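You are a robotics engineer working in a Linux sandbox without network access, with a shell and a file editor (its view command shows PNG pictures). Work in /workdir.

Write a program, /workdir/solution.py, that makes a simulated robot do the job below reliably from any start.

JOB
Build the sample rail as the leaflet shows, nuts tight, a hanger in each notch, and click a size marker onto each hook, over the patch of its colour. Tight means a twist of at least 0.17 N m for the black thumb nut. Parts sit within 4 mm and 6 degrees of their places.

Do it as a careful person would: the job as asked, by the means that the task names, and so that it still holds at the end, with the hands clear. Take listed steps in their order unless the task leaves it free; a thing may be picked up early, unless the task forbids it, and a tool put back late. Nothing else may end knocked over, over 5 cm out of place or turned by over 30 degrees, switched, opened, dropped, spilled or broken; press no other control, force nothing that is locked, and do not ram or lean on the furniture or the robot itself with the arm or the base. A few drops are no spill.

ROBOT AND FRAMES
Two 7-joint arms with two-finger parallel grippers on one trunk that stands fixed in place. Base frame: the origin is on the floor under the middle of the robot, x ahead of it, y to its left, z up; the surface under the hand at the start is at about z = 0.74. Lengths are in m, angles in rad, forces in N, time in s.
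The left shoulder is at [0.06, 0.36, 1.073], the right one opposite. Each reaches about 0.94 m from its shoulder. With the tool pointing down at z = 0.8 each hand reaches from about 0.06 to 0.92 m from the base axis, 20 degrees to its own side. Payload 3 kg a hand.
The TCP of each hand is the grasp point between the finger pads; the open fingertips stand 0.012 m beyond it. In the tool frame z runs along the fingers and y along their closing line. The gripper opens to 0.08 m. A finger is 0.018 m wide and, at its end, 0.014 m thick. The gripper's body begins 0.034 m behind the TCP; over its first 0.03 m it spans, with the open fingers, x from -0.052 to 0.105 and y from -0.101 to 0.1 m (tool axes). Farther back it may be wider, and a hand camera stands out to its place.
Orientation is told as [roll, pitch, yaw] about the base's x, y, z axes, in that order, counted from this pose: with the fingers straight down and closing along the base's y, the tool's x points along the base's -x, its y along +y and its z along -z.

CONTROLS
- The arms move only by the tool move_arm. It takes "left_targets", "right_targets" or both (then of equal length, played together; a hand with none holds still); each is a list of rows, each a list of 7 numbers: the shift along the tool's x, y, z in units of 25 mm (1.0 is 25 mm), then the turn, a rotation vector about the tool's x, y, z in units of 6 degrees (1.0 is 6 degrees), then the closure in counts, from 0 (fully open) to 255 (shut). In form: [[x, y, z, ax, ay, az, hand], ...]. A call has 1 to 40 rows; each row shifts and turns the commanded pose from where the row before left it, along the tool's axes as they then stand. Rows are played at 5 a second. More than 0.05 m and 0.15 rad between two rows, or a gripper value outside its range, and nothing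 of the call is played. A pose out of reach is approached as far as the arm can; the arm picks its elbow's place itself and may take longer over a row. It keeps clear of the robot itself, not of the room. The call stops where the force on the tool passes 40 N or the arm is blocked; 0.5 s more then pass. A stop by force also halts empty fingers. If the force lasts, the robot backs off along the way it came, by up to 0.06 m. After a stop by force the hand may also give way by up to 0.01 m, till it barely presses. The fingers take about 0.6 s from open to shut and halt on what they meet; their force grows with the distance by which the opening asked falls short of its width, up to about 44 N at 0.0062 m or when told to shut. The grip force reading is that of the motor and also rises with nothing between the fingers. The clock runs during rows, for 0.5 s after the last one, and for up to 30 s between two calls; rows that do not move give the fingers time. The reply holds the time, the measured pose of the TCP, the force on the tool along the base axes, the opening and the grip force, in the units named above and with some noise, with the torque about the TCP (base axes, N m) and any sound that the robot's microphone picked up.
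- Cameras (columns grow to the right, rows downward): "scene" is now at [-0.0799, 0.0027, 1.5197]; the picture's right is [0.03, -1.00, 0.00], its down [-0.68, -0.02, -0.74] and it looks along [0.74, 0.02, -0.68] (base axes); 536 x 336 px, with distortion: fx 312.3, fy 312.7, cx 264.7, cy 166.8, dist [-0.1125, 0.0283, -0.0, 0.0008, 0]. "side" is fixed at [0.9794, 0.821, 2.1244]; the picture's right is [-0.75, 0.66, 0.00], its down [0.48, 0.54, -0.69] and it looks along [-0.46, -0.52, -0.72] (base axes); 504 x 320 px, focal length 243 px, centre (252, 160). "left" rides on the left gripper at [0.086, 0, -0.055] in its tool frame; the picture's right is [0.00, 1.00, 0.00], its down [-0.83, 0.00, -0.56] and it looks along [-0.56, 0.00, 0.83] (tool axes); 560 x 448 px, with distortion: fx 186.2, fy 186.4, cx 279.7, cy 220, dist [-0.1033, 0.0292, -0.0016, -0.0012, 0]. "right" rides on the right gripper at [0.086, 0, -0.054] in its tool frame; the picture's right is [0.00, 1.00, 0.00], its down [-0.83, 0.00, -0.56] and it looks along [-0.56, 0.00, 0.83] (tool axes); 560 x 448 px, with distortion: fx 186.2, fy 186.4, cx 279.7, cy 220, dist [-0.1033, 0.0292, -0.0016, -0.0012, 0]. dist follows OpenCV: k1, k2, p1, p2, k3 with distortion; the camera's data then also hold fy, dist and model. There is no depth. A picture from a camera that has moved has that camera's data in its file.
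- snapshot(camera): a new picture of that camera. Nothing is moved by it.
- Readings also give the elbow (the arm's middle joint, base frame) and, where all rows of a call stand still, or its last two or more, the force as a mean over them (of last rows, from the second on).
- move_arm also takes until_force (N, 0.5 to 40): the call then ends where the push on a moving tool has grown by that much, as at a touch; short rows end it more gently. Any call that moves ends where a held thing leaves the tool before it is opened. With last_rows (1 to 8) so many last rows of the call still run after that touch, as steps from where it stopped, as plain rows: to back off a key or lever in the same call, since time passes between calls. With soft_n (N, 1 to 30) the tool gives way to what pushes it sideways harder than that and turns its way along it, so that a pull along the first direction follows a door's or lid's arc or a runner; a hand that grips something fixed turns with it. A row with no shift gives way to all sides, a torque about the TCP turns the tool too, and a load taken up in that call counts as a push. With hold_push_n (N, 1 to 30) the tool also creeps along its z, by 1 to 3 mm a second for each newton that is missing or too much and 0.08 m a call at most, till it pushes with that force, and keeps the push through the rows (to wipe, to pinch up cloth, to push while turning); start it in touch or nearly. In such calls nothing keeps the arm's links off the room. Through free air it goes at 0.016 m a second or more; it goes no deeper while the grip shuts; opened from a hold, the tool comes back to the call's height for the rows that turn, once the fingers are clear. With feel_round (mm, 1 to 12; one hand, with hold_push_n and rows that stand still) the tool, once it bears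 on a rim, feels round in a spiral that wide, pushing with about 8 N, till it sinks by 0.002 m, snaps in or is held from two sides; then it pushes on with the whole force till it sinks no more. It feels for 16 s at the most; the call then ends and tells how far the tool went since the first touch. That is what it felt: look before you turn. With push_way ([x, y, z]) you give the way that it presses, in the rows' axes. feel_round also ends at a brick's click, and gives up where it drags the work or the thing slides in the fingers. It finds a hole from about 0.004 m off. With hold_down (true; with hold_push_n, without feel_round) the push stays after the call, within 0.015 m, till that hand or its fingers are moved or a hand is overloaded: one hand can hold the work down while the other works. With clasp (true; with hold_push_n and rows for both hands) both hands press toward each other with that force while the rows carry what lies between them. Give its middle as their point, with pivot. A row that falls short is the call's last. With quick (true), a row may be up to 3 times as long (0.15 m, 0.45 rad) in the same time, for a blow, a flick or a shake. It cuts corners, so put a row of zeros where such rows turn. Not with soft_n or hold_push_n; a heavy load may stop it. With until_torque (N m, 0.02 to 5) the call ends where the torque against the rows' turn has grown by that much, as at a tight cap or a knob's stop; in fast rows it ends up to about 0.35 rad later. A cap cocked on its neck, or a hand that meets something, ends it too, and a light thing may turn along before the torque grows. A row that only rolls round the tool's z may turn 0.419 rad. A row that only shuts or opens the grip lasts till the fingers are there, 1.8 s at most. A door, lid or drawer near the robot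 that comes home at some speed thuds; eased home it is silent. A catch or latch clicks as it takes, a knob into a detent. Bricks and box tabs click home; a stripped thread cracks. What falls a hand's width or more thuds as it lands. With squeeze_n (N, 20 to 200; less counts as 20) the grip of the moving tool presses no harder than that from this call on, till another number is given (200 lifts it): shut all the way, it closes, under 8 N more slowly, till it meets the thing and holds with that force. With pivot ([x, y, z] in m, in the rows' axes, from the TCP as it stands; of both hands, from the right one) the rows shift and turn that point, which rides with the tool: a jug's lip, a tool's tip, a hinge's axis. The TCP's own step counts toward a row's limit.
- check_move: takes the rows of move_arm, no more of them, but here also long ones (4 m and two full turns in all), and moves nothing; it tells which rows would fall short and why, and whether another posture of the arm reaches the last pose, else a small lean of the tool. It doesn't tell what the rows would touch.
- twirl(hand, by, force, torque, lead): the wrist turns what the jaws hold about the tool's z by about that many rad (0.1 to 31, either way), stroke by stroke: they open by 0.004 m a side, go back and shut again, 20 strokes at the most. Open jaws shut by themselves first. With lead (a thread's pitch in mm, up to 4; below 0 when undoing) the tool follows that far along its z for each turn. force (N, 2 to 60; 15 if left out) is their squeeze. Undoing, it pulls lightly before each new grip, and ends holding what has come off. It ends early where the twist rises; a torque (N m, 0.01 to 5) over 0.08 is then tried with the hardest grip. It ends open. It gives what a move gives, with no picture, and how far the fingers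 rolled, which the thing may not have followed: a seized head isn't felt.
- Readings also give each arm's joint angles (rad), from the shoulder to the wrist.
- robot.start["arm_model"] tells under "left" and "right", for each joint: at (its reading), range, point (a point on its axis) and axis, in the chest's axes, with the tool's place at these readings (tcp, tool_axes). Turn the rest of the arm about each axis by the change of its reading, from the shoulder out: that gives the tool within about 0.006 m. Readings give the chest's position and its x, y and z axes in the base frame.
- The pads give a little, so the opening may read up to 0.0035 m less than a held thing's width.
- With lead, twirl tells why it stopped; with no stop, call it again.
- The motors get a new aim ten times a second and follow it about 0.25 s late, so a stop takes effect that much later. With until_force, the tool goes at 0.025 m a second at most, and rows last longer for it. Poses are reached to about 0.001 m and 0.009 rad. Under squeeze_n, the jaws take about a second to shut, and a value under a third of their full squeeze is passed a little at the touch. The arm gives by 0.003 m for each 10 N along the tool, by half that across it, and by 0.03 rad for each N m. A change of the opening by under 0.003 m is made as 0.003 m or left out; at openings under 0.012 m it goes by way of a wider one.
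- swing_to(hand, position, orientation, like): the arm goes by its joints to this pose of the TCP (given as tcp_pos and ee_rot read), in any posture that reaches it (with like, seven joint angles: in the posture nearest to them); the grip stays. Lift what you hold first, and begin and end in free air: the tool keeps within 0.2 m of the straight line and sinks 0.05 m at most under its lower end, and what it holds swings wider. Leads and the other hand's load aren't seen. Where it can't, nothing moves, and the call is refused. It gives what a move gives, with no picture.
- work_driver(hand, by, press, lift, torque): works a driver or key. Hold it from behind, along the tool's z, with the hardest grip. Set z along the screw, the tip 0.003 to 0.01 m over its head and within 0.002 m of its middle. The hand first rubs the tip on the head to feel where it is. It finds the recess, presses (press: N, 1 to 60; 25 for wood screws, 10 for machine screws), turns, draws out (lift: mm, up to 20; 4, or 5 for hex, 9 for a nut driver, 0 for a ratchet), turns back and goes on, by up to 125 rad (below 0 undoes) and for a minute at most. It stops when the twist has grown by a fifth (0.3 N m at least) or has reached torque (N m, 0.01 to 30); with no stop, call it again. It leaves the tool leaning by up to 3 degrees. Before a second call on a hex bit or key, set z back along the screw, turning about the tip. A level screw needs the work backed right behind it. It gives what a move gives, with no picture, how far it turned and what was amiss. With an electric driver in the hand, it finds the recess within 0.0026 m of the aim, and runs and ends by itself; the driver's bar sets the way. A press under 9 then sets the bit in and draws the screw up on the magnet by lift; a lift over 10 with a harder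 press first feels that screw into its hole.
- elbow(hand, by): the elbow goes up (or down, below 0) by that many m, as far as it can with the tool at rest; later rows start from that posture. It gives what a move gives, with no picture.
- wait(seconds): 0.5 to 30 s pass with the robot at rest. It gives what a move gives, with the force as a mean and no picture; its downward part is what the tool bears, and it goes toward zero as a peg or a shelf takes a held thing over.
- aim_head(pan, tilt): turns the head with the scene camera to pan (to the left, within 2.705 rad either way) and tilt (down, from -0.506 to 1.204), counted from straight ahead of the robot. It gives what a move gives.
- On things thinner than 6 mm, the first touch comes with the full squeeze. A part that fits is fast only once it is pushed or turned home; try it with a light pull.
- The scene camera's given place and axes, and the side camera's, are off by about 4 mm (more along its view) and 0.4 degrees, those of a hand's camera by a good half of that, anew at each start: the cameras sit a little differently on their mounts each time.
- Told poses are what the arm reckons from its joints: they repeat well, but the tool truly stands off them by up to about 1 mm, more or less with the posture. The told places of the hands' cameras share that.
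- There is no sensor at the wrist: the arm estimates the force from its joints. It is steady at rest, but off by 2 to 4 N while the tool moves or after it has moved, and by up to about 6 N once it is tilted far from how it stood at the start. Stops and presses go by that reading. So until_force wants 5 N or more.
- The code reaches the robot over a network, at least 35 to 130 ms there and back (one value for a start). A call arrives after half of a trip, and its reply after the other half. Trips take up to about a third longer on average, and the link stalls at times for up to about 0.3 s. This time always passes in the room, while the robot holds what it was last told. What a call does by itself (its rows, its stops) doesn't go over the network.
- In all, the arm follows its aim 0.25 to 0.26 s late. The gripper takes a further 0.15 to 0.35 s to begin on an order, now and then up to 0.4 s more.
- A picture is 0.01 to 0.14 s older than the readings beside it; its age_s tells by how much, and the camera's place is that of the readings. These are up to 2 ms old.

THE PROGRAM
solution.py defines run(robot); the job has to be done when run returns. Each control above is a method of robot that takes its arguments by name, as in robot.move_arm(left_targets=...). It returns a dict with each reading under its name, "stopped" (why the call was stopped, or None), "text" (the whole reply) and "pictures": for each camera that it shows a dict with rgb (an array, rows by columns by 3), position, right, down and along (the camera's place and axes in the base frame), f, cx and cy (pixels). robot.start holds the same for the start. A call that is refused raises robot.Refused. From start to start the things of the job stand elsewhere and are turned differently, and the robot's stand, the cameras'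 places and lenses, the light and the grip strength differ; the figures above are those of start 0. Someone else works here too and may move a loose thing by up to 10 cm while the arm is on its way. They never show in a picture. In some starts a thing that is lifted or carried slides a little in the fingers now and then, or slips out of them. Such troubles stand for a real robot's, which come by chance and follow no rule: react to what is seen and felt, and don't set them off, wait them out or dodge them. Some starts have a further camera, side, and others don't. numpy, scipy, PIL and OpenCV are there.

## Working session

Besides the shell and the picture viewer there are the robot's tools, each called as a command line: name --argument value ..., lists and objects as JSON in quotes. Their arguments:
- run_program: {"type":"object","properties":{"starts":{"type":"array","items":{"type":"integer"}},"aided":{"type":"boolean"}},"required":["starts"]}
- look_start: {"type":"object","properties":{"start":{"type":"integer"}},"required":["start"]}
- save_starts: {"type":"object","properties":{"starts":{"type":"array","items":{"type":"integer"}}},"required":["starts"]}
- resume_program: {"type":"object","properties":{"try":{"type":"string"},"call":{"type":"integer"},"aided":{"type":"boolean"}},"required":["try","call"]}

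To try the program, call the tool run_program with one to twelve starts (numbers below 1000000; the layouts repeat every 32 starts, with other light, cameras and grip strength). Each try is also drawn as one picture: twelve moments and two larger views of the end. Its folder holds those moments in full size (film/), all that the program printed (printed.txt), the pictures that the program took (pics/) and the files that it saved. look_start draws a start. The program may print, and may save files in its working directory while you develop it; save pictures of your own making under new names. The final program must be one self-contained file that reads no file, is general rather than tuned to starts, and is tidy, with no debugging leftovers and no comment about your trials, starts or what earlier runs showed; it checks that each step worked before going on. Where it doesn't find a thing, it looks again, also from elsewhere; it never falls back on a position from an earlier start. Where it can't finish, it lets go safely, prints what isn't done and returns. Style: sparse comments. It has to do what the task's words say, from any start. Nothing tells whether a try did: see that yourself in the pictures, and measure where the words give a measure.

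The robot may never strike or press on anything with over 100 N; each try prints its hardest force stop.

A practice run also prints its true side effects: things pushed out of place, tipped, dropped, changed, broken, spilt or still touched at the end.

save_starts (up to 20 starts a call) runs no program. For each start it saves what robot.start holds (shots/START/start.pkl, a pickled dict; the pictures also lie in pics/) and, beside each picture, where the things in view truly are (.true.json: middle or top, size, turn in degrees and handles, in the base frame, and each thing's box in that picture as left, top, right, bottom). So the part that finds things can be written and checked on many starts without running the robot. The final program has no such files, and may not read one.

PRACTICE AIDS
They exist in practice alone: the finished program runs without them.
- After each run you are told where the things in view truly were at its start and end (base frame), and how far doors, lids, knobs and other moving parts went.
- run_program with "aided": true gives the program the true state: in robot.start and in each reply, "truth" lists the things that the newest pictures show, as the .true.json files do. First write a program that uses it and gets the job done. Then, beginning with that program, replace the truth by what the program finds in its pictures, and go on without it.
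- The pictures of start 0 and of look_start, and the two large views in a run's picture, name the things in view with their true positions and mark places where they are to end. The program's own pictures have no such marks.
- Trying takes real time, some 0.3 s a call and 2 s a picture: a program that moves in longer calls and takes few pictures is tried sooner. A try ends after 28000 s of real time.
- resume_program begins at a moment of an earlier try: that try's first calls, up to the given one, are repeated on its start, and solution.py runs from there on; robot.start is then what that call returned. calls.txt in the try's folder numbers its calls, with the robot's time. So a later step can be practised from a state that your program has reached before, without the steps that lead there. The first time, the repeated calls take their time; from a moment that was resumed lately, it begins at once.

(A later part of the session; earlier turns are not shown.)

```bash
cd /workdir; cat src/50_handling.py
```

```text
# ---------------------------------------------------------------- handling

PARK = (0.45, 0.5, 1.08)
SURVEYS = (((0.68, 0.38, 1.03), (0.66, 0.12, 1.02), (0.66, -0.08, 1.0), (0.69, -0.36, 1.0)),
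           ((0.62, 0.28, 1.06), (0.56, 0.05, 1.0), (0.56, -0.2, 0.99), (0.76, -0.28, 0.99), (0.66, -0.48, 0.99)))
PECKS = np.array([(0, 0), (2, 0), (-2, 0), (0, 2), (0, -2), (3.5, 0), (-3.5, 0), (2, 2), (-2, -2), (2, -2), (-2, 2)]) * MM
HOVER = 45 * MM
TOUCH = 10


def on_fingertips(tool):
    """The tool pose shifted so that the shut fingers touch down at the origin."""
    tips = apply(tool, box((-9, 9), (-12, 12), (11.5,)) * MM)
    return frame(-tips[tips[:, 2] < tips[:, 2].min() + 0.1 * MM].mean(0)) @ tool


FINGERTIPS = [on_fingertips(tool_pose(0 * Z, way * DEG, lean * DEG) @ turn(Z, spin * DEG)) for lean in (0, 14, 27, 39, 50, 60)
              for way in range(0, 360, 30 if lean else 360) for spin in range(0, 360, 30)]


class Grip:
    """A way to take a thing: the pads shut along `axis` on `point`, with the fingertips `depth` past it.

    The hand comes from above, or from the thing's own direction `up`, and is tilted about the axis.
    With a `skew` the pads are not square to the thing, and turn it as they shut.
    """

    def __init__(self, thing, point, axis, width, depth, tilt, cost=0.0, up=None, skew=0):
        self.thing, self.point, self.axis, self.width, self.depth = thing, point, axis, width, depth
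        self.tilt, self.cost, self.up, self.skew = tilt * DEG, cost + abs(skew) / 4, up, skew * DEG
        self.span = width / np.cos(self.skew) + 20 * MM * abs(np.tan(self.skew))
        self.opening = max(self.span + 9 * MM, 20 * MM)

    @property
    def pose(self):
        across = self.thing.pose[:3, :3] @ self.axis
        if self.up is None:
            axes = rot(Z * (heading(across) - 90 * DEG + self.skew)) @ rot(X * np.clip(across[2], -10 * DEG, 10 * DEG))
        else:
            axes = self.thing.pose[:3, :3] @ np.c_[np.cross(self.axis, self.up), self.axis, self.up]
        rise = 12 * MM * np.cos(self.tilt) + 10 * MM * abs(np.sin(self.tilt)) - self.depth
        return frame(apply(self.thing.pose, self.point) + axes[:, 2] * rise, axes @ rot(Y * self.tilt) @ TOOL_DOWN)

    @property
    def fits(self):
        """Whether the open gripper keeps off the thing itself."""
        pieces, thing = gripper(shift(z=1) @ self.pose, self.opening), [(self.thing.shape, shift(z=1) @ self.thing.pose)]
        return clearance(pieces[:2], thing) > -0.5 * MM and clearance(pieces[2:], thing) > 3 * MM

    def hold(self, tool):
        """The thing's pose in the tool's frame once the pads have shut on it."""
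        hold = inv(tool) @ self.thing.pose
        point = apply(hold, self.point)
        return shift(y=-point[1]) @ turned_about(point, aligning(hold[:3, :3] @ self.axis, Y), hold)


class Worker:
    """Moves, looks, takes and sets down. `failed` lists the tool poses that led to trouble in this step."""

    def __init__(self, robot):
        self.body, self.scene = Body(robot), Scene()
        self.failed, self.bound_for = [], np.eye(4)

    def obstacles(self, arm, *skip):
        pieces, other = self.scene.others(arm.held, *skip), arm.other
        if other.held:
            pieces += gripper(other.aim, other.grip.width) + [(FOREARM, *other.chain.solve([other.aim])[2])]
        return pieces

    def awkwardness(self, arm, poses):
        """A cost for each tool pose, endless where the joints or the forearm have no room."""
        if not poses:
            return np.zeros(0)
        costs, obstacles = [], self.obstacles(arm)
        for pose, room, angles, forearm in zip(poses, *arm.chain.solve(poses)):
            free = clearance([(FOREARM, forearm)], obstacles, 40 * MM) if room > 0.04 and pose[2, 2] < 0.5 else 0
            twist = wrap(arm.lean_and_spin(pose)[1] - heading(pose[:3, 3] - arm.chain.shoulder))
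            failures = sum(distance(pose, f) < 0.08 and np.linalg.norm(rotvec(inv(pose) @ f)) < 0.4 for f in self.failed)
            costs.append(3 * max(0.0, 1 - room / 0.35) ** 2 + 0.15 * twist ** 2 + (2 - free / (20 * MM)) ** 2 + 2 * failures
                         if free > 12 * MM else np.inf)
        return np.array(costs)

    def raised(self, arm, pose, height):
        """A pose lifted to a height, and drawn toward the shoulder as far as the reach demands."""
        if pose[2, 3] >= height:
            return pose
        inward = unit((arm.chain.shoulder - pose[:3, 3]) * (1, 1, 0))
        poses = [frame(inward * d + Z * (height - pose[2, 3])) @ pose for d in np.arange(0, 0.15, 0.015)]
        return poses[np.argmax(arm.chain.solve(poses)[0] > 0.04)]

    def lifted(self, arm, pose):
        return self.raised(arm, pose, pose[2, 3] + 25 * MM)

    def route(self, arm, goal):
        """The lowest way up, across and down on which the arm and its load keep clear, if there is one."""
        obstacles = self.obstacles(arm)

        def room(pose, forearm):
            return clearance(arm.pieces(pose) + [(FOREARM, forearm)], obstacles)

        def clear(start, end, needed):
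            poses = arm.way(start, end, np.clip(2 * needed, 7 * MM, 15 * MM), 0.1)
            reach, angles, forearms = arm.chain.solve([start, *poses])
            return reach.min() > min(reaches.min(), 0) - 0.3 and np.abs(np.diff(angles, axis=0)).max() < 1.5 \
                and all(room(*at) > needed for at in zip(poses, forearms[1:]))

        def way_out(pose, needed):
            steps = [pose, pose @ shift(z=-0.06), *(frame(rot(Z * k * 45 * DEG) @ X * d) @ pose for d in (0.06, 0.13) for k in range(8))]
            return next((s for s in steps if clear(s, self.raised(arm, s, 1.1), needed) and clear(pose, s, needed)), pose)

        reaches, _, ends = arm.chain.solve([arm.aim, goal])
        rooms = [room(*at) for at in zip((arm.aim, goal), ends)]
        if rooms[1] < -2 * MM:
            return None
        for margin, detour in ((15 * MM, False), (7 * MM, False), (7 * MM, True)):
            leaving, arriving = np.minimum(rooms, margin) - 2 * MM
            first, last = (way_out(arm.aim, leaving), way_out(goal, arriving)) if detour else (arm.aim, goal)
            for height in np.r_[0, np.arange(min(first[2, 3], last[2, 3]) + 0.03, 1.25, 0.03)]:
                way = [arm.aim, first, self.raised(arm, first, height), self.raised(arm, last, height), last, goal]
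                needs = (leaving, leaving, 15 * MM if height else max(min(leaving, arriving), 8 * MM), arriving, arriving)
                legs = [leg for leg in zip(way, way[1:], needs) if not np.allclose(*leg[:2])]
                if all(clear(*leg) for leg in sorted(legs, key=lambda leg: -leg[2])):
                    return [end for _, end, _ in legs] or [goal]
        return None

    def park(self, arm):
        place = np.multiply(PARK, (1, arm.outward, 1))
        if np.linalg.norm(arm.aim[:3, 3] - place) > 0.02:
            way = self.route(arm, tool_pose(place))
            if not way:
                back = arm.aim @ shift(z=-30 * MM)
                arm.move(back, self.raised(arm, back, 1.1), step=10 * MM)
            arm.move(*way or [tool_pose(place)])
        wound_up = abs(arm.reading('joint angles')[2]) > 0.35
        if arm.pose[2, 3] > 1 and (wound_up or np.linalg.norm(arm.pose[:3, 3] - place) > 0.02):
            self.body.call('swing_to', hand=arm.side, position=list(place), orientation=[0, 0, 0], like=list(arm.chain.zero))
            arm.aim = arm.pose

    def move(self, arm, *goals, **options):
        stopped = arm.move(*goals, **options)
        if stopped and (stopped != 'out of reach' or distance(arm.pose, goals[-1]) > 10 * MM):
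            raise Trouble(f'the {arm.side} arm was stopped: {stopped}')

    def travel(self, arm, goal, rest=2):
        if not arm.other.held:
            self.park(arm.other)
        self.bound_for, way = goal, self.route(arm, goal)
        if not way:
            raise Trouble(f'there is no clear way for the {arm.side} arm')
        self.move(arm, *way, rest=rest)
        sag = arm.chain.forward(arm.chain.solve([goal])[1])[1][0, 3, 2] - arm.reading('elbow')[2]
        if sag > 15 * MM and not arm.held:
            self.body.call('elbow', hand=arm.side, by=float(sag))
            arm.move(arm.pose, rest=1)
        arm.aim = arm.pose

    def survey(self):
        """Finds everything on the table; looks again from elsewhere while a part is missing."""
        views = []
        for places in SURVEYS:
            for place in places:
                arm = self.body.nearer_arm(place)
                self.travel(arm, tool_pose(place))
                views.append(arm.look())
            self.park(arm)
            try:
                self.scene.update(views, View(self.body.snapshot('scene')))
            except Trouble:
                if places is SURVEYS[-1]:
                    raise
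                continue
            if not any(map(self.scene.lacks, PARTS)):
                return

    def look_at(self, arm, point, turned, back=55 * MM):
        """A free view of a point, with the camera swung by about `turned` degrees off the line from the shoulder."""
        def hidden(eye):
            return sum(shape.hides(apply(inv(pose), around), apply(inv(pose), eye), 0).mean()
                       for shape, pose in self.scene.others() if shape.gap(apply(inv(pose), point)) > 8 * MM)

        ahead, around = heading(point - arm.chain.shoulder), point + ring(8, 3, sides=6) * MM
        options = list(itertools.product(range(-80, 81, 20), (0, 15, 30), (0, 35, 70, 120, 170)))
        poses = [frame(point, rot(Z * ahead) @ rot(Y * -lean * DEG)) @ tool_pose(Z * (back + more * MM), (turned + swing) * DEG)
                 for swing, lean, more in options]
        costs = self.awkwardness(arm, poses) + np.abs(options) @ (0.04, 0.02, 0.02) + [4 * hidden((pose @ arm.lens)[:3, 3]) for pose in poses]
        free = (poses[k] for k in np.argsort(costs) if costs[k] < np.inf and clearance(arm.pieces(poses[k]), self.obstacles(arm)) > 15 * MM)
        for pose in itertools.islice(free, 6):
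            if self.route(arm, pose):
                self.travel(arm, pose)
                return arm.look()
        raise Trouble('a place is out of sight')

    def inspect(self, arm, thing, point=None, back=55 * MM):
        """Measures a thing from two sides, and the loose things next to it. Returns the views."""
        point = thing.centre if point is None else point
        if arm.gap < 0.05:
            arm.open()
        views = [self.look_at(arm, point, turned, back) for turned in (35, -35)]
        score = self.scene.refit(thing, views)
        if score > 0.3 and thing.certainty < 0.3:
            turned = wrap(heading(thing.pose[:3, 2]) - heading(point - arm.chain.shoulder), np.pi) / DEG
            views.append(self.look_at(arm, thing.centre, turned, 40 * MM))
            score = self.scene.refit(thing, views)
        if score < 0.33:
            raise Missing(thing)
        for other in self.scene.things:
            if other.shape in (NUT, MARKER) and not other.built and 0 < np.linalg.norm(other.centre - thing.centre) < 0.06:
                self.scene.refit(other, views)
        return views

    @staticmethod
    def tightness(tools, opening, obstacles):
        """A cost for how near the gripper comes to things at these poses, endless where it touches."""
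        room = min(clearance(gripper(tool, opening), obstacles, 8 * MM) for tool in tools)
        return ((8 * MM - room) / (4 * MM)) ** 2 if room > -0.5 * MM else np.inf

    def options(self, arm, grips, goals, also=()):
        """Grips with one of the thing's `goals` for each, as (cost, grip, goal) from the cheapest on.

        The thing has to pass the poses `also` as well. By then the other hand will be out of the way.
        """
        def strain(tools):
            return self.awkwardness(arm, [t @ shift(z=-back) for t in tools for back in (0, HOVER)]).reshape(-1, 2).max(1)

        def crowding(grip, tools):
            backed = [tool @ shift(z=-back) for tool in tools for back in (0, 0.012, 0.026, HOVER)]
            obstacles = self.obstacles(arm, grip.thing)
            return max(self.tightness(backed, grip.opening, obstacles), self.tightness(tools, grip.width, obstacles))

        def add(cost, *entry):
            if cost < np.inf:
                heapq.heappush(queue, (cost, next(serial), *entry))

        queue, serial = [], itertools.count()
        for grip, cost in zip(grips, strain([grip.pose for grip in grips])):
            add(cost + grip.cost, 'take', grip, None)
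        while queue:
            cost, _, check, grip, goal = heapq.heappop(queue)
            tool_at = inv(grip.hold(grip.pose))
            if not check:
                yield cost, grip, goal
            elif check == 'take' and grip.fits:
                add(cost + crowding(grip, [grip.pose]), 'carry', grip, None)
            with imagined(arm.other, grip=None):
                if check == 'carry':
                    tools, choices = [pose @ tool_at for pose in also], list(goals(grip))
                    cost += crowding(grip, tools) + strain(tools).max() if also else 0
                    for (extra, goal), more in zip(choices, strain([goal @ tool_at for _, goal in choices if cost < np.inf])):
                        add(cost + extra + more, 'leave', grip, goal)
                elif check == 'leave':
                    add(cost + crowding(grip, [goal @ tool_at]), None, grip, goal)

    def choose(self, arm, grips, goals, also=(), suits=lambda grip, goal: True):
        """The cheapest of the options for which there is a way to the thing and on to its goal."""
        failures = collections.Counter()
        for cost, grip, goal in self.options(arm, grips, goals, also):
            if failures[grip] > 2:
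                continue
            hold = grip.hold(grip.pose)
            with imagined(arm, opening=grip.opening):
                way = self.route(arm, grip.pose @ shift(z=-HOVER))
            with imagined(arm, aim=self.lifted(arm, grip.pose), grip=grip, hold=hold), imagined(arm.other, grip=None):
                way = way and self.route(arm, shift(z=30 * MM) @ goal @ inv(hold))
            if way and suits(grip, goal):
                return cost, grip, goal
            failures[grip] += 1
            if sum(failures.values()) > 15:
                break
        return np.inf, None, None

    def grasp(self, arm, grip, views=()):
        """Looks once more from just above, then shuts the fingers on the thing."""
        thing = grip.thing
        arm.open(grip.opening)
        self.travel(arm, grip.pose @ shift(z=-HOVER))
        view = arm.look()
        self.scene.refine(thing, [*views, view], 1 if views else 2)
        if fit(thing.shape, thing.pose, [view], 0.5, 0.2, others=self.obstacles(arm, thing), tries=4)[1] < 0.3:
            raise Missing(thing)
        self.move(arm, grip.pose @ shift(z=-0.7 * HOVER), step=15 * MM)
        if arm.move(grip.pose, step=5 * MM, until_force=TOUCH):
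            if distance(arm.pose, grip.pose) > 3 * MM:
                raise Trouble(f'something is in the way to the {thing.name}')
            arm.move(arm.pose @ shift(z=-1 * MM))
        tool = arm.pose
        arm.open(0, squeeze_n=200)
        if not grip.width - 3.5 * MM < arm.gap < grip.span + 2.5 * MM:
            arm.open(grip.opening)
            raise Trouble(f'the {thing.name} is not between the pads')
        arm.grip, arm.hold, arm.held_gap = grip, grip.hold(tool), arm.gap

    def take(self, arm, grip, views=()):
        self.grasp(arm, grip, views)
        grip.thing.home = grip.thing.pose
        self.move(arm, self.lifted(arm, arm.aim), step=12 * MM)

    def pick(self, thing, grips, goals, views=(), also=(), aids=()):
        """Takes a thing in a grip that suits one of its goals. Returns the arm and that goal.

        If it lies wrongly for that, the other hand first lifts it in one of the `aids` and holds it out.
        """
        nearer = self.body.nearer_arm(thing.centre)
        for arm in (nearer, nearer.other):
            _, grip, goal = self.choose(arm, grips, goals, also)
            if grip:
                self.take(arm, grip, views)
                return arm, goal
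        helper = self.hold_out(thing, aids, grips, goals, views, also)
        arm = helper.other
        _, grip, goal = self.choose(arm, grips, goals, also)
        if not grip:
            raise Trouble(f'the {arm.side} hand cannot take the {thing.name} over')
        self.grasp(arm, grip)
        self.release(helper, 70 * MM)
        thing.home = self.scene.upright_place(thing)
        self.park(helper)
        return arm, goal

    def hold_out(self, thing, aids, grips, goals, views, also):
        """Lifts a thing in one of the aids and holds it where the other hand can take it. Returns the arm."""
        def offers():
            for y, z, roll, yaw in itertools.product((-0.15, 0, 0.15), (1.02, 1.1), (0, 45, 90), range(0, 360, 90)):
                offer = shift(0.62, y, z) @ turn(X, helper.outward * roll * DEG) @ turn(Z, yaw * DEG)
                with imagined(thing, pose=offer):
                    free = clearance([(thing.shape, offer)], self.scene.others(thing)) > 20 * MM
                    cost = next(self.options(helper.other, grips, goals, also), [np.inf])[0] if free else np.inf
                if cost < np.inf:
                    yield cost + 5 * (z - 1), offer

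        def on_own_side(aid):
            tool_at = inv(aid.hold(aid.pose))
            return [(cost, offer) for cost, offer in offered if (offer @ tool_at)[1, 2] * helper.outward < 0.1]

        def taken_over(aid, offer):
            with imagined(helper, aim=offer @ inv(aid.hold(aid.pose)), grip=aid), imagined(thing, pose=offer):
                return self.choose(helper.other, grips, goals, also)[1]

        apart = [aid for aid in aids if any(clearance(gripper(shift(z=1) @ aid.pose, aid.opening),
                                                      gripper(shift(z=1) @ g.pose, g.opening)) > 15 * MM for g in grips)]
        nearer = self.body.nearer_arm(thing.centre)
        for helper in (nearer, nearer.other):
            if next(self.options(helper, apart, lambda aid: [(0, shift(z=0.1) @ thing.pose)]), None):
                offered = list(offers())
                _, aid, offer = self.choose(helper, apart, on_own_side, suits=taken_over)
                if aid:
                    self.take(helper, aid, views)
                    self.travel(helper, offer @ inv(helper.hold))
                    self.check_hold(helper)
                    thing.pose = helper.pose @ helper.hold
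                    return helper
        if thing.shape is HANGER and not thing.stands:
            self.draw_out(thing, aids, views)
        self.bound_for = frame(thing.centre)
        raise Trouble(f'no grip on the {thing.name} will do')

    def check_hold(self, arm):
        """Notices if the held thing has slid in the fingers. Returns the view."""
        thing = arm.held
        if arm.gap < max(arm.grip.width - 6 * MM, 1 * MM):
            raise Trouble(f'the {thing.name} slipped out')
        if thing.shape is HANGER and not arm.grip.point.any() and arm.held_gap - arm.gap > 0.2 * MM:
            # The camera sees a hook edge-on, but the pads close in as its thin top slides down between them.
            arm.hold, arm.held_gap = arm.hold @ shift(z=-2.2 * MM - 2.1 * (arm.held_gap - arm.gap)), arm.gap
        view = arm.look()
        known = view.tool @ arm.hold
        shifts = 1 + 1.7 * np.abs(view.tool[2, :3])
        pose, score = fit(thing.shape, known, [view], shifts * (1, 0.2, 1), (0.2, 2 + 2 * (thing.shape.radius < 0.03), 0.2), view.tool)
        GAIN[:] = score, fit(thing.shape, known, [view], 0.3, 0.1, view.tool, tries=4)[1]  #dev
        if score > max(fit(thing.shape, known, [view], 0.3, 0.1, view.tool, tries=4)[1] + 0.1, 0.3):
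            arm.hold = inv(view.tool) @ pose
        view.blocks.append((thing.shape, view.tool @ arm.hold))
        return view

    def bring(self, arm, pose):
        """Takes the held thing exactly to a pose near by."""
        self.move(arm, pose @ inv(arm.hold), step=15 * MM)
        arm.settle(pose @ inv(arm.hold))

    def insert(self, arm, goal, entry):
        """Lowers the held thing into a seat that it meets `entry` above its goal; where it bears on the rim,
        tries the places around. Returns the goal as found."""
        def left():
            return (arm.pose @ arm.hold)[2, 3] - goal[2, 3]

        across = unit(arm.aim[:3, 1] * (1, 1, 0))
        for peck in PECKS:
            aimed = frame(peck @ [np.cross(across, Z), across]) @ goal
            self.bring(arm, shift(z=entry + 4 * MM) @ aimed)
            stopped = arm.move(shift(z=-left() - 3 * MM) @ arm.aim, step=min(entry / 4, 4 * MM), until_force=8)
            arm.aim = arm.pose
            if 'left the tool' in str(stopped):
                break
            if left() < min(0.62 * entry, 8 * MM):
                return aimed
            self.move(arm, shift(z=entry + 6 * MM - left()) @ arm.aim, step=10 * MM, rest=1)
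            self.check_hold(arm)
        raise Trouble(f'the {arm.held.name} does not go into its seat')

    def release(self, arm, back=HOVER):
        arm.held.pose = arm.pose @ arm.hold
        opening, arm.grip = arm.grip.opening, None
        arm.open(opening)
        arm.move(arm.aim @ shift(z=-back), step=20 * MM)

    def set_down(self, arm, goal):
        self.travel(arm, shift(z=30 * MM) @ goal @ inv(arm.hold))
        self.check_hold(arm)
        self.bring(arm, shift(z=30 * MM) @ goal)
        if arm.move(goal @ inv(arm.hold), step=3 * MM, until_force=7):
            arm.move(shift(z=1 * MM) @ arm.pose)
        self.release(arm)

    def cramp(self, place):
        """A cost for how far out and how near to tall things a place lies."""
        return (max(self.body.nearer_arm(place).range_to(place) - 0.7, 0) - min(self.scene.elbow_room(place), 0.15)) / (8 * MM)

    def draw_out(self, hanger, grips, views):
        """Lays a fallen hanger down in the open, or drags it that way if no grip reaches it."""
        others, places = self.scene.others(hanger), []
        spots = Grid((self.scene.front + 0.1, -0.45), (0.8, 0.55), 0.04).at(TABLE).reshape(-1, 3)
        for spot, yaw in itertools.product(sorted(spots, key=self.cramp)[:20], range(0, 360, 60)):
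            level = flat(*spot[:2], 0, yaw * DEG) @ resting(HANGER, turn(X, np.sign(hanger.pose[2, 1]) * 90 * DEG), 0)
            lifts = [lift for lift in np.arange(3, 30, 8) * MM if clearance([(HANGER, shift(z=lift) @ level)], others) > 0]
            places += [(self.cramp(spot) + 100 * lift, shift(z=lift) @ level) for lift in lifts[:1]]
        for arm in self.body.arms:
            _, grip, place = self.choose(arm, grips, lambda grip: places)
            if grip:
                self.take(arm, grip, views)
                return self.set_down(arm, place)
        return self.drag(hanger) if abs(hanger.pose[2, 1]) > 0.9 else None

    def drags(self, hanger):
        """Ways to slide a flat hanger toward open space under the shut fingertips, as (cost, arm, tool pose, shift)."""
        def room(move):
            moved = [(HANGER, frame(move + 4 * MM * Z) @ hanger.pose)]
            return min(clearance(moved, others, 0), bounds(moved)[0, 0, 0] - self.scene.front - 25 * MM)

        others = self.scene.others(hanger)
        ways = [list(itertools.takewhile(lambda move: room(move) > room(0 * X) - 1 * MM, np.outer(range(11), step)))
                for step in ring(15, 0, sides=16)[1:] * MM]
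        ways = [(way, np.array([self.cramp(hanger.centre + move) for move in way]) - self.cramp(hanger.centre)) for way in ways]
        ways = [(way, gains) for way, gains in ways if gains.min() < -1]
        tools = [frame(place + 3.5 * MM * Z) @ attitude for place in apply(hanger.pose, HANGER_CORE[::2]) for attitude in FINGERTIPS]
        tools = [tool for tool in tools if clearance(gripper(tool, 0), others, 4 * MM) > 3 * MM]
        for arm in self.body.arms:
            costs = self.awkwardness(arm, tools)
            for k in np.argsort(costs)[:min(np.isfinite(costs).sum(), 60)]:
                for way, gains in ways:
                    poses = [frame(move) @ tools[k] for move in way]
                    strain = self.awkwardness(arm, poses) + [self.tightness([pose], 6 * MM, others) for pose in poses]
                    totals = np.maximum.accumulate(strain) / 2 + np.where(gains < -1, gains, np.inf)
                    if totals.min() < np.inf:
                        yield totals.min(), arm, tools[k], way[totals.argmin()]

    def drag(self, hanger):
        """Draws a flat hanger that no grip reaches toward open space, if there is a way."""
        for _, arm, tool, move in sorted(self.drags(hanger), key=lambda drag: drag[0])[:30]:
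            above = shift(z=10 * MM) @ tool
            with imagined(arm, opening=0), imagined(arm.other, grip=None):
                reached = self.route(arm, above) and self.route(arm, frame(move) @ above)
            if reached:
                arm.open(0)
                self.travel(arm, above)
                arm.settle(above)
                if arm.move(shift(z=-8 * MM) @ tool, step=2 * MM, until_force=6):
                    arm.move(arm.aim, arm.aim, frame(move) @ arm.aim, step=3 * MM, hold_push_n=8, push_way=(-arm.aim[2, :3]).tolist())
                arm.aim = arm.pose
                self.move(arm, shift(z=12 * MM) @ arm.aim, step=6 * MM)
                break

    def put_back(self, arm):
        """Returns the held thing to where it lay; if that fails, lowers it onto what is below."""
        thing, goals = arm.held, []
        home, thing.home = thing.home, None
        if home is not None:
            goals = [turned_about(apply(home, thing.shape.middle), rot(Z * yaw), home) for yaw in (0, np.pi)]
        for goal in goals:
            tool = goal @ inv(arm.hold)
            if self.awkwardness(arm, [tool])[0] + self.tightness([tool], arm.grip.opening, self.obstacles(arm)) < np.inf:
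                return self.set_down(arm, goal)
        arm.move(shift(z=TABLE - arm.aim[2, 3]) @ arm.aim, step=5 * MM, until_force=7)
        return self.release(arm)

    def recover(self):
        """Leaves both hands empty and clear."""
        for arm in self.body.arms:
            arm.aim = arm.pose
            if arm.held and arm.held.name != 'foot' and arm.gap < 1 * MM:
                self.scene.things.remove(arm.held)
            if arm.held and (arm.held.name == 'foot' or arm.gap < 1 * MM):
                self.release(arm, 20 * MM)
        for arm in sorted(self.body.arms, key=lambda arm: bool(arm.held)):
            if arm.held:
                self.put_back(arm)
            self.park(arm)
            arm.open()
GAIN = [0, 0]  #dev
```

```bash
cd /workdir; ls runs/043_start459; sed -n '326,345p' runs/043_start459/calls.txt | cut -c1-260; awk -F'#' '$1+0>=626 && $1+0<=690' runs/043_start459/log.txt | cut -c1-420; cat dev/helpers.py
```

```text
calls.txt
cases.pkl
end_truth.pkl
film
film.png
log.txt
pics
printed.txt
solution.py
state_418.1.pkl
state_469.6.pkl
state_528.3.pkl
state_54.5.pkl
state_586.5.pkl
state_627.2.pkl
truths.pkl
326 626.0 s snapshot
327 627.2 s wait
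328 629.2 s move_arm
329 631.5 s move_arm
330 631.6 s snapshot
331 634.8 s move_arm
332 634.9 s snapshot
333 636.4 s move_arm
334 638.4 s move_arm
335 640.4 s move_arm
336 641.1 s move_arm
337 674.9 s twirl
338 676.1 s move_arm
339 677.0 s move_arm
340 678.7 s move_arm
341 680.3 s move_arm
342 681.1 s move_arm
343 683.3 s move_arm
344 683.4 s snapshot
345 684.2 s move_arm
626#326p63   refine 1 s0.66  nut [637, -167, 935] err[0.7, 0.5, 0.2] y-30.0 t2.3 /y-22 t0
627#327p63 == tight nut 1 cpu114 [0.1, 0.0]
635#332p65   refit 2 s0.68  nut [637, -166, 934] err[1.1, 0.5, -0.6] y-30.1 t3.6 /y-22 t0
675#337p65   twirl 2.374 6 the arm has no room for the strokes ['stopped: the arm has no room for the strokes'] [ 0.6362 -0.1673  0.9424]
676#338p65 !! tight nut 1 - the nut is not tight: the arm has no room for the strokes
679#340p65    ['right hand out of reach, approached as far as the arm can: row 1 (row 1: joint 2, 7 at its end (1 is at the shoulder); short by 0.014 m and 0.14 rad)'] [[0.9, -0.6, -0.1]]
681#342p65    ['right hand out of reach, approached as far as the arm can: row 1 (row 1: joint 7 at its end (1 is at the shoulder); short by 0.014 m and 0.14 rad)'] [[0.9, -0.6, 0.1]]
684#345p66    ['right hand out of reach, approached as far as the arm can: row 1 (row 1: joint 7 at its end (1 is at the shoulder); short by 0.015 m and 0.14 rad)'] [[-0.3, -0.5, 0.8]]
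690#349p67    ['right hand out of reach, approached as far as the arm can: row 1 (row 1: joint 7 at its end (1 is at the shoulder); short by 0.003 m and 0.14 rad)'] [[0.0, 0.2, -0.5]]
690#349p67 !! tight nut 1 - the right arm was stopped: out of reach
import pickle,glob,time,traceback,os,warnings; warnings.simplefilter('ignore')
TRUTHS=open('truths.pkl','wb'); LOG=open('log.txt','w',buffering=1); J=[None]; CALLS=[0]; PICS=[0]; G=globals()
def log(*a): print(f'{J[0].body.readings["time"]:.0f}#{CALLS[0]}p{PICS[0]}',*a,file=LOG)
def fmt(T): return '%s %s'%(np.round(T[:3,3]*1e3,1).tolist(),np.round(Rotation.from_matrix(T[:3,:3]).as_euler('xyz',degrees=True),1).tolist())
def ftool(a,T):
    l,s=a.lean_and_spin(T); return f'{a.side[0]}{np.round(T[:3,3]*1e3).astype(int).tolist()} lean{np.round(l[:2]/DEG).astype(int).tolist()} spin{s/DEG:.0f}'
KEY=dict(rail='notched',hanger='small')
def cmp(t,pose=None):
    pose=t.pose if pose is None else pose; c=apply(pose,t.shape.middle)
    me=f'y{heading(pose[:3,0])/DEG:.1f} t{np.arccos(np.clip(pose[2,2],-1,1))/DEG:.1f}'
    T=[q for q in J[0].body.readings.get('truth',[]) if KEY.get(t.name,t.name) in q['name']]
    if not T: return f'{t.name} {np.round(c*1e3,1).tolist()} {me}'
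    q=min(T,key=lambda q:np.linalg.norm(c-q['centre']))
    return f"{t.name} {np.round(c*1e3).astype(int).tolist()} err{np.round((c-q['centre'])*1e3,1).tolist()} {me} /y{q['yaw']:.0f} t{q['tilt']}"
def wrapm(cls,name):
    def deco(f):
        old=getattr(cls,name); setattr(cls,name,lambda self,*a,**k:f(old,self,*a,**k))
    return deco
@wrapm(Body,'call')
def _(old,self,name,**k):
    r=old(self,name,**k); CALLS[0]+=1; PICS[0]+=name=='snapshot'
    if name=='snapshot' and 'truth' in r: pickle.dump((CALLS[0],PICS[0],k['camera'],r['truth']),TRUTHS); TRUTHS.flush()
    if name=='elbow': log('  elbow',k,r['stopped'])
    if name=='swing_to': log('  swing',k['hand'],r[k['hand']+'_joint angles'])
    odd=[l[:170] for l in r['text'].split('\n') if l.startswith(('heard','stopped')) or 'out of reach' in l]
    if name=='twirl': log('  twirl',r['fingers rolled'],r['strokes'],r['stopped'],odd,np.round(r[k['hand']+'_tcp_pos'],4))
    elif k.get('feel_round'): log(name,[l for l in r['text'].split('\n') if not l.startswith(('chest','head','left_j','right_j','left_e','right_e'))],r['stopped'])
    elif odd: log('  ',odd,[r[h+'_ft_force'] for h in('left','right') if h+'_targets' in k])
    return r
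CASES=open('cases.pkl','wb')
@wrapm(Arm,'look')
def _(old,self):
    v=old(self); v.tag=(PICS[0],self.side,self.gap); return v
def record(kind,S,views,**k):
    p=lambda t:t and (t.name,t.pose,t.built)
    pickle.dump(dict(k,kind=kind,time=J[0].body.readings['time'],pics=[v.tag for v in views],last=PICS[0],things=[p(t) for t in S.things],front=S.front,patches=S.patches,expected=p(S.expected),
        cams={a.side:(a.mount,a.lens) for a in J[0].body.arms}),CASES); CASES.flush()
DEPTH=[0]
for nm in('refit','refine'):
    @wrapm(Scene,nm)
    def _(old,self,t,v,*a,nm=nm):
        if not DEPTH[0] and t in self.things: record(nm,self,v,index=self.things.index(t),args=a)
        DEPTH[0]+=1
        try: s=old(self,t,v,*a)
        finally: DEPTH[0]-=1
        if not DEPTH[0]: log(' ',nm,len(v),f's{s:.2f}',f'c{t.certainty:.1f}'*(t.name in COLOURS)+str(NUTS)*(t.name=='nut' and nm=='refit' and not t.built),cmp(t))
        return s
@wrapm(Scene,'update')
def _(old,self,*a):
    record('survey',self,a[0]); DEPTH[0]+=1
    try: old(self,*a)
    finally: DEPTH[0]-=1
    log('survey',round(self.front,3),*[f'{t.name[:4]}{np.round(t.centre*1e3).astype(int).tolist()}' for t in self.things if not t.built and t.name!='clutter'])
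@wrapm(Worker,'check_hold')
def _(old,self,arm):
    h=arm.hold; v=old(self,arm); d=arm.hold@inv(h); m=arm.held.shape.middle
    log('  hold',np.round(GAIN,2),f'gap{arm.gap*1e3:.1f} d{np.round((apply(arm.hold,arm.grip.point)-apply(h,arm.grip.point))*1e3,1).tolist()}{np.round(rotvec(d)/DEG,1).tolist()}',cmp(arm.held,v.tool@arm.hold),'| before',cmp(arm.held,v.tool@h).split('err')[-1].split(' y')[0]); return v
@wrapm(Worker,'pick')
def _(old,self,t,*a,**k):
    t0=time.process_time(); arm,goal=old(self,t,*a,**k); g=arm.grip; log('  picked',g.axis.round(1),(g.point*1e3).round(),f'tilt{g.tilt/DEG:.0f}','->',ftool(arm,goal@inv(arm.hold)),f'cpu{time.process_time()-t0:.1f}'); return arm,goal
@wrapm(Worker,'hold_out')
def _(old,self,t,*a):
    t0=time.process_time(); log('  handover',t.name,fmt(t.pose)); h=old(self,t,*a); log('  held out',ftool(h,h.pose),fmt(t.pose),f'cpu{time.process_time()-t0:.1f}'); return h
@wrapm(Job,'straighten')
def _(old,self,n):
    r=old(self,n); log('  straighten',n,r,np.round(apply(inv(self.scene.the('foot').pose),self.done['nut',n].centre)*1e3,1)); return r
@wrapm(Job,'nudge')
def _(old,self,arm,p,y,o,g):
    log('  nudge',np.round(p*1e3,1),round(y/DEG),g); old(self,arm,p,y,o,g)
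@wrapm(Worker,'grasp')
def _(old,self,arm,*a):
    old(self,arm,*a); log('  grasp',f'gap{arm.gap*1e3:.1f}',arm.reading('gripper_force'),ftool(arm,arm.pose))
@wrapm(Worker,'insert')
def _(old,self,arm,goal,e):
    r=old(self,arm,goal,e); log('  insert',np.round((r-goal)[:2,3]*1e3,1),np.round((arm.pose@arm.hold-goal)[:3,3]*1e3,1),arm.reading('ft_force'),arm.reading('wrist_torque')); return r
@wrapm(Job,'press')
def _(old,self,arm,tool,f):
    old(self,arm,tool,f); log('  press',f,np.round((arm.pose-tool)[:3,3]*1e3,1),arm.reading('ft_force'),self.body.heard)
@wrapm(Floorplan,'plan')
def _(old,self,p):
    m,f=old(self,p); log(' plan',round(f,1),[(int(e),round(d*1e3),round(a/DEG)) for e,d,a in m]); return m,f
class Pk(pickle.Pickler):
    def persistent_id(s,o):
        if o is J[0].body.robot: return 'robot'
        if isinstance(o,(Shape,type)): return next((k for k,v in G.items() if v is o),None)
@wrapm(Job,'perform')
def _(old,self,step):
    if step==('review',) and any(v is None for v in self.done.values()):
        if all(self.done['nut',n] for n in SOCKETS): [self.straighten(n) for n in(1,2,1,2)]
        r=self.done['rail',]; arm=self.body.nearer_arm(r.centre); self.inspect(arm,r,back=.08)
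        [self.square_up(arm,n) for n in range(6) if self.done['marker',n]]
        self.done[step]=None; return
    if not WANT(step): self.done[step]=None; return
    self.body.call('wait',seconds=0.5); self.body.readings.pop('pictures',None)
    with open(f'state_{self.body.readings["time"]:.1f}.pkl','wb') as f: Pk(f).dump((self,CALLS[0]))
    log('==',*step,f'cpu{time.process_time():.0f}',[round(float(a.reading('joint angles')[2]),1) for a in self.body.arms])
    BEFORE(self,step); old(self,step)
def BEFORE(job,step): pass
def skip(step):
    job=J[0]; log('!! SKIP',*step); TROUBLES.append(f'SKIP {step}')
    if step[0] in('foot','post','rail'): raise Fatal()
    job.done[step]=None
    if step[0]=='nut': job.done['tight nut',step[1]]=None
    if step[0]=='hanger': job.done['marker',step[1]]=None
class Fatal(Exception): pass
FAILS=collections.Counter()
def print(*a,_p=print,**k):
    if not k and len(a)>2 and isinstance(a[-1],Trouble):
        log('!!',*a); TROUBLES.append(' '.join(map(str,a)).replace('the ','').replace('arm was stopped: stopped in ','')[:60]); lost(a)
    else: _p(*a,**k)
TROUBLES=[]
def lost(a):
    b=J[0].body; arm=next((x for x in b.arms if x.held),None)
    if arm and ('left the tool' in str(a[-1]) or arm.gap<1e-3):
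        b.call('wait',seconds=1.5); b.snapshot('scene'); n=KEY.get(arm.held.name,arm.held.name)
        log('  DROP',arm.held.name,'from',fmt(arm.held.pose),'at',fmt(arm.pose@arm.hold),'truth',[(np.round(np.array(q['centre'])*1e3).astype(int).tolist(),q['yaw'],q['tilt']) for q in b.readings.get('truth',[]) if n in q['name'] and (n!='small' or q['tilt']>12)])
    FAILS[a[:-2]]+=2 if 'to be seen' in str(a[-1]) or 'no grip' in str(a[-1]) else 1
    if FAILS[a[:-2]]>=GIVE_UP[0]: skip(a[:-2])
GIVE_UP=[5]
def judge(job):
    T={}
    def gather():
        for q in job.body.readings.get('truth',[]): T[q['name'],*np.round(np.array(q['centre'])/0.004).tolist()]=q
    job.body.snapshot('scene'); gather()
    for a in job.body.arms: a.look(); gather()
    T=list(T.values())
    if not T: return
    pickle.dump(T,open('end_truth.pkl','wb'))
    get=lambda n:[q for q in T if n in q['name']]
    r=(get('notched') or get('foot'))[0]; f=get('foot')[0]
    yaw=f['yaw']*DEG; back=inv(flat(*f['centre'][:2],0,yaw)); loc=lambda q:apply(back,q['centre'])*1e3
    bad=[]; worst=dict(pos=0,ang=0)
    def chk(name,cands,want,ang,zt=4):
        if not cands:
            if not any(t.name==name and t.built for t in job.scene.things): bad.append(name+' unseen')
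            return
        q=min(cands,key=lambda q:np.linalg.norm(loc(q)-want)); e=loc(q)-want
        a=abs(wrap(q['yaw']-f['yaw']-ang[0],ang[1])) if ang else 0; t=min(q['tilt'],180-q['tilt']) if 'nut' in name else q['tilt']
        log('  judge',name,e.round(1),round(a),t)
        if np.linalg.norm(e)>4 or abs(e[2])>zt or a>5 or t>5: bad.append(f'{name}{e.round(0).tolist()}a{a:.0f}t{t}')
        else: worst['pos']=max(worst['pos'],round(np.linalg.norm(e),1)); worst['ang']=max(worst['ang'],round(a),t)
    for x in(-148,148): chk('post',get('post'),(x,0,842),(0,90)); chk('nut',get('nut'),(x,0,929),None,0.9)
    chk('rail',get('notched'),(0,0,918),(0,180))
    for k,c in enumerate(COLOURS):
        chk(f'hanger{k}',get('small'),(NOTCHES[k]*1e3,0,872),(90,360)); chk(c,get(c),(NOTCHES[k]*1e3,0,940),(90,180))
    print('JUDGE',bad[:2] or 'OK',*worst.values(),len(TROUBLES))
def resumed(robot):
    for f in glob.glob(f'/workdir/runs/*/state_{robot.start["time"]:.1f}.pkl'):
        u=pickle.Unpickler(open(f,'rb')); u.persistent_load=lambda k:robot if k=='robot' else G[k]; job,n=u.load()
        if all(np.allclose(job.body.readings[k],robot.start[k],atol=6e-4) for k in('left_tcp_pos','right_tcp_pos')): CALLS[0]=n; patch(job); return job
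def patch(job):
    for a in job.body.arms: a.__dict__.setdefault('opening',.08*(1-a.__dict__.get('closure',0)/255))
    S=job.scene; S.__dict__.setdefault('expected',None)
    if S.things and not any(t.name=='pegs' for t in S.things): S.things.append(Thing('pegs',PEGS,S.the('rack').pose))
RESURVEY=[0]; FORCE={}; COUNT=[None]; RNG=[]
@wrapm(Worker,'take')
def _(old,self,arm,g,*a):
    if not RNG: RNG.append(np.random.default_rng(int(abs(self.scene.the('foot').home[1,3])*1e6)))
    kind='marker' if g.thing.shape is MARKER else g.thing.name; step=self.to_do()[0]; COUNT[0]=None
    old(self,arm,g,*a)
    if not FAILS[step] and RNG[0].random()<FORCE.get(kind,0): COUNT[0]=int(RNG[0].integers(1,24))
@wrapm(Arm,'play')
def _(old,self,poses,**k):
    if COUNT[0] is None or not self.held or k: return old(self,poses,**k)
    if COUNT[0]>=len(poses): COUNT[0]-=len(poses); return old(self,poses)
    n,COUNT[0]=COUNT[0],None; call=Body.call
    def dropping(b,name,**kw):
        for r in kw[self.side+'_targets'][n:]: r[6]=int(255*(1-(self.grip.width+.012)/.08))
        return call(b,name,**kw)
    Body.call=dropping
    try: old(self,(poses+poses[-1:]*3)[:n+4])
    finally: Body.call=call
    self.opening=0.0; old(self,[self.aim]*2); log('  forced'); return 'forced: left the tool'
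def WANT(step): return True
def run(robot):
    J[0]=job=resumed(robot) or Job(robot)
    try:
        if job.scene.things and not RESURVEY[0]: job.survey=lambda:job.__dict__.pop('survey')
        try: job.build()
        except Fatal: pass
        if job.to_do(): print('Not done:',job.to_do()[:1])
        job.recover(); log('end',f'cpu{time.process_time():.0f}'); judge(job)
    except Exception: log(traceback.format_exc()); print(traceback.format_exc()[-600:])
@wrapm(Worker,'drag')
def _(old,self,t):
    mv=Arm.move
    def spy(arm,*a,**k):
        p=arm.pose; r=mv(arm,*a,**k)
        if 'until_force' in k or 'hold_push_n' in k: log('  tow',ftool(arm,p),'asked',np.round((a[0]-p)[:3,3]*1e3),'went',np.round((arm.pose-p)[:3,3]*1e3),arm.reading('ft_force'))
        return r
    Arm.move=spy; t0=time.process_time()
    try: old(self,t)
    finally: Arm.move=mv
    log('  towed',f'cpu{time.process_time()-t0:.0f}')
```

```bash
cd /workdir; cat dev/replay.py; head -c 1500 runs/043_start459/printed.txt; ls runs/043_start459/pics | sed -n '120,140p'; cat runs/043_start459/pics/$(ls runs/043_start459/pics | grep json | grep -v true| sed -n '68p') | head -c 1500; grep -h "twirl" runs/04[23]_*/log.txt runs/038_*/log.txt| awk '{print $3,$4,$5,$6,$7,$8}' | sort | uniq -c | sort -k2,2n | awk 'NR%4==0' | head -50
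```

```text
"""replay.py RUN TIME [N]: the next N steps of a saved state, with the dry robot"""
from dry import *
class U(pickle.Unpickler):
    def persistent_load(s,k): return None if k=='robot' else G[k]
def revive(run,t):
    f=min(glob.glob(f'/workdir/runs/{run}/state_*.pkl'),key=lambda f:abs(float(f.split('_')[-1][:-4])-t)); old=U(open(f,'rb')).load()[0]
    rb=Robot(0); job=Job(rb); job.scene,job.done,job.failed=old.scene,old.done,old.failed; rb.r.update({k:v for k,v in old.body.readings.items() if k not in('text','stopped')}); job.body.readings.update(rb.r)
    for a,b in zip(job.body.arms,old.body.arms): a.chain,a.aim=b.chain,b.aim
    for t in job.scene.things: t.__dict__={**Thing(t.name,t.shape,t.pose).__dict__,**t.__dict__}
    rb.chain={a.side:a.chain for a in job.body.arms}; return job
if __name__=='__main__':
    V[0]=1; explain(); job=revive(sys.argv[1],float(sys.argv[2]))
    for k in range(int(sys.argv[3]) if sys.argv[3:] else 1):
        try: job.perform(job.to_do()[0])
        except Trouble as e: print('!!',e); break
JUDGE ['nut[1.0, 1.0, 6.0]a0t0', 'nut[-295.0, 1.0, 6.0]a0t0'] 1.1 1 108
1251_left.png
1254_left.json
1254_left.png
125_right.json
125_right.png
1264_left.json
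1264_left.png
1267_left.json
1267_left.png
1277_left.json
1277_left.png
1280_left.json
1280_left.png
1290_left.json
1290_left.png
1293_left.json
1293_left.png
1303_left.json
1303_left.png
1306_left.json
1306_left.png
{"position": [0.5729, 0.1213, 1.0752], "right": [-0.0001, 1.0, -0.0025], "down": [0.8272, 0.0015, 0.5618], "along": [0.5618, -0.0019, -0.8272], "f": 186.2, "cx": 279.7, "cy": 220.0, "fy": 186.4, "dist": [-0.1033, 0.0292, -0.0016, -0.0012, 0], "model": "radial", "age_s": 0.028}      1 2.251 4 the twist at the
      3 2.618 3 the twist at the
      1 3.508 4 the twist at the
      1 4.451 4 the twist at the
      2 4.782 4 the twist at the
      1 5.131 4 the twist at the
      1 5.707 4 the twist at the
      1 6.301 5 the twist at the
      1 6.946 7 None [] [0.6582 0.1307
      1 7.383 7 the twist at the
      1 8.779 7 the twist at the
      1 10.263 7 None [] [0.6143 0.1265
      1 12.217 7 None [] [0.6336 0.2213
      1 12.584 6 None [] [0.6622 0.1416
      1 14.05 7 None [] [ 0.6802
      1 15.533 6 None [] [0.6824 0.094
      1 15.708 6 None [] [ 0.6379
      1 15.708 6 None [] [ 0.649
      1 15.708 6 None [] [ 0.6679
      1 15.708 6 None [] [ 0.6799
      1 15.708 6 None [] [0.6543 0.2477
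      1 15.725 7 None [] [0.666 0.19
      1 17.453 7 None [] [ 0.6328
      1 17.453 7 None [] [ 0.6494
      1 17.453 7 None [] [ 0.6705
      1 17.628 7 None [] [ 0.7797
      1 17.977 7 None [] [ 0.6419
      1 17.977 7 None [] [ 0.6691
      1 19.548 7 None [] [0.6418 0.1992
      1 19.548 7 None [] [0.6538 0.2031
      1 19.548 7 None [] [0.6589 0.1949
      1 19.548 7 None [] [0.6642 0.1933
      1 19.548 7 None [] [0.6829 0.0934
```

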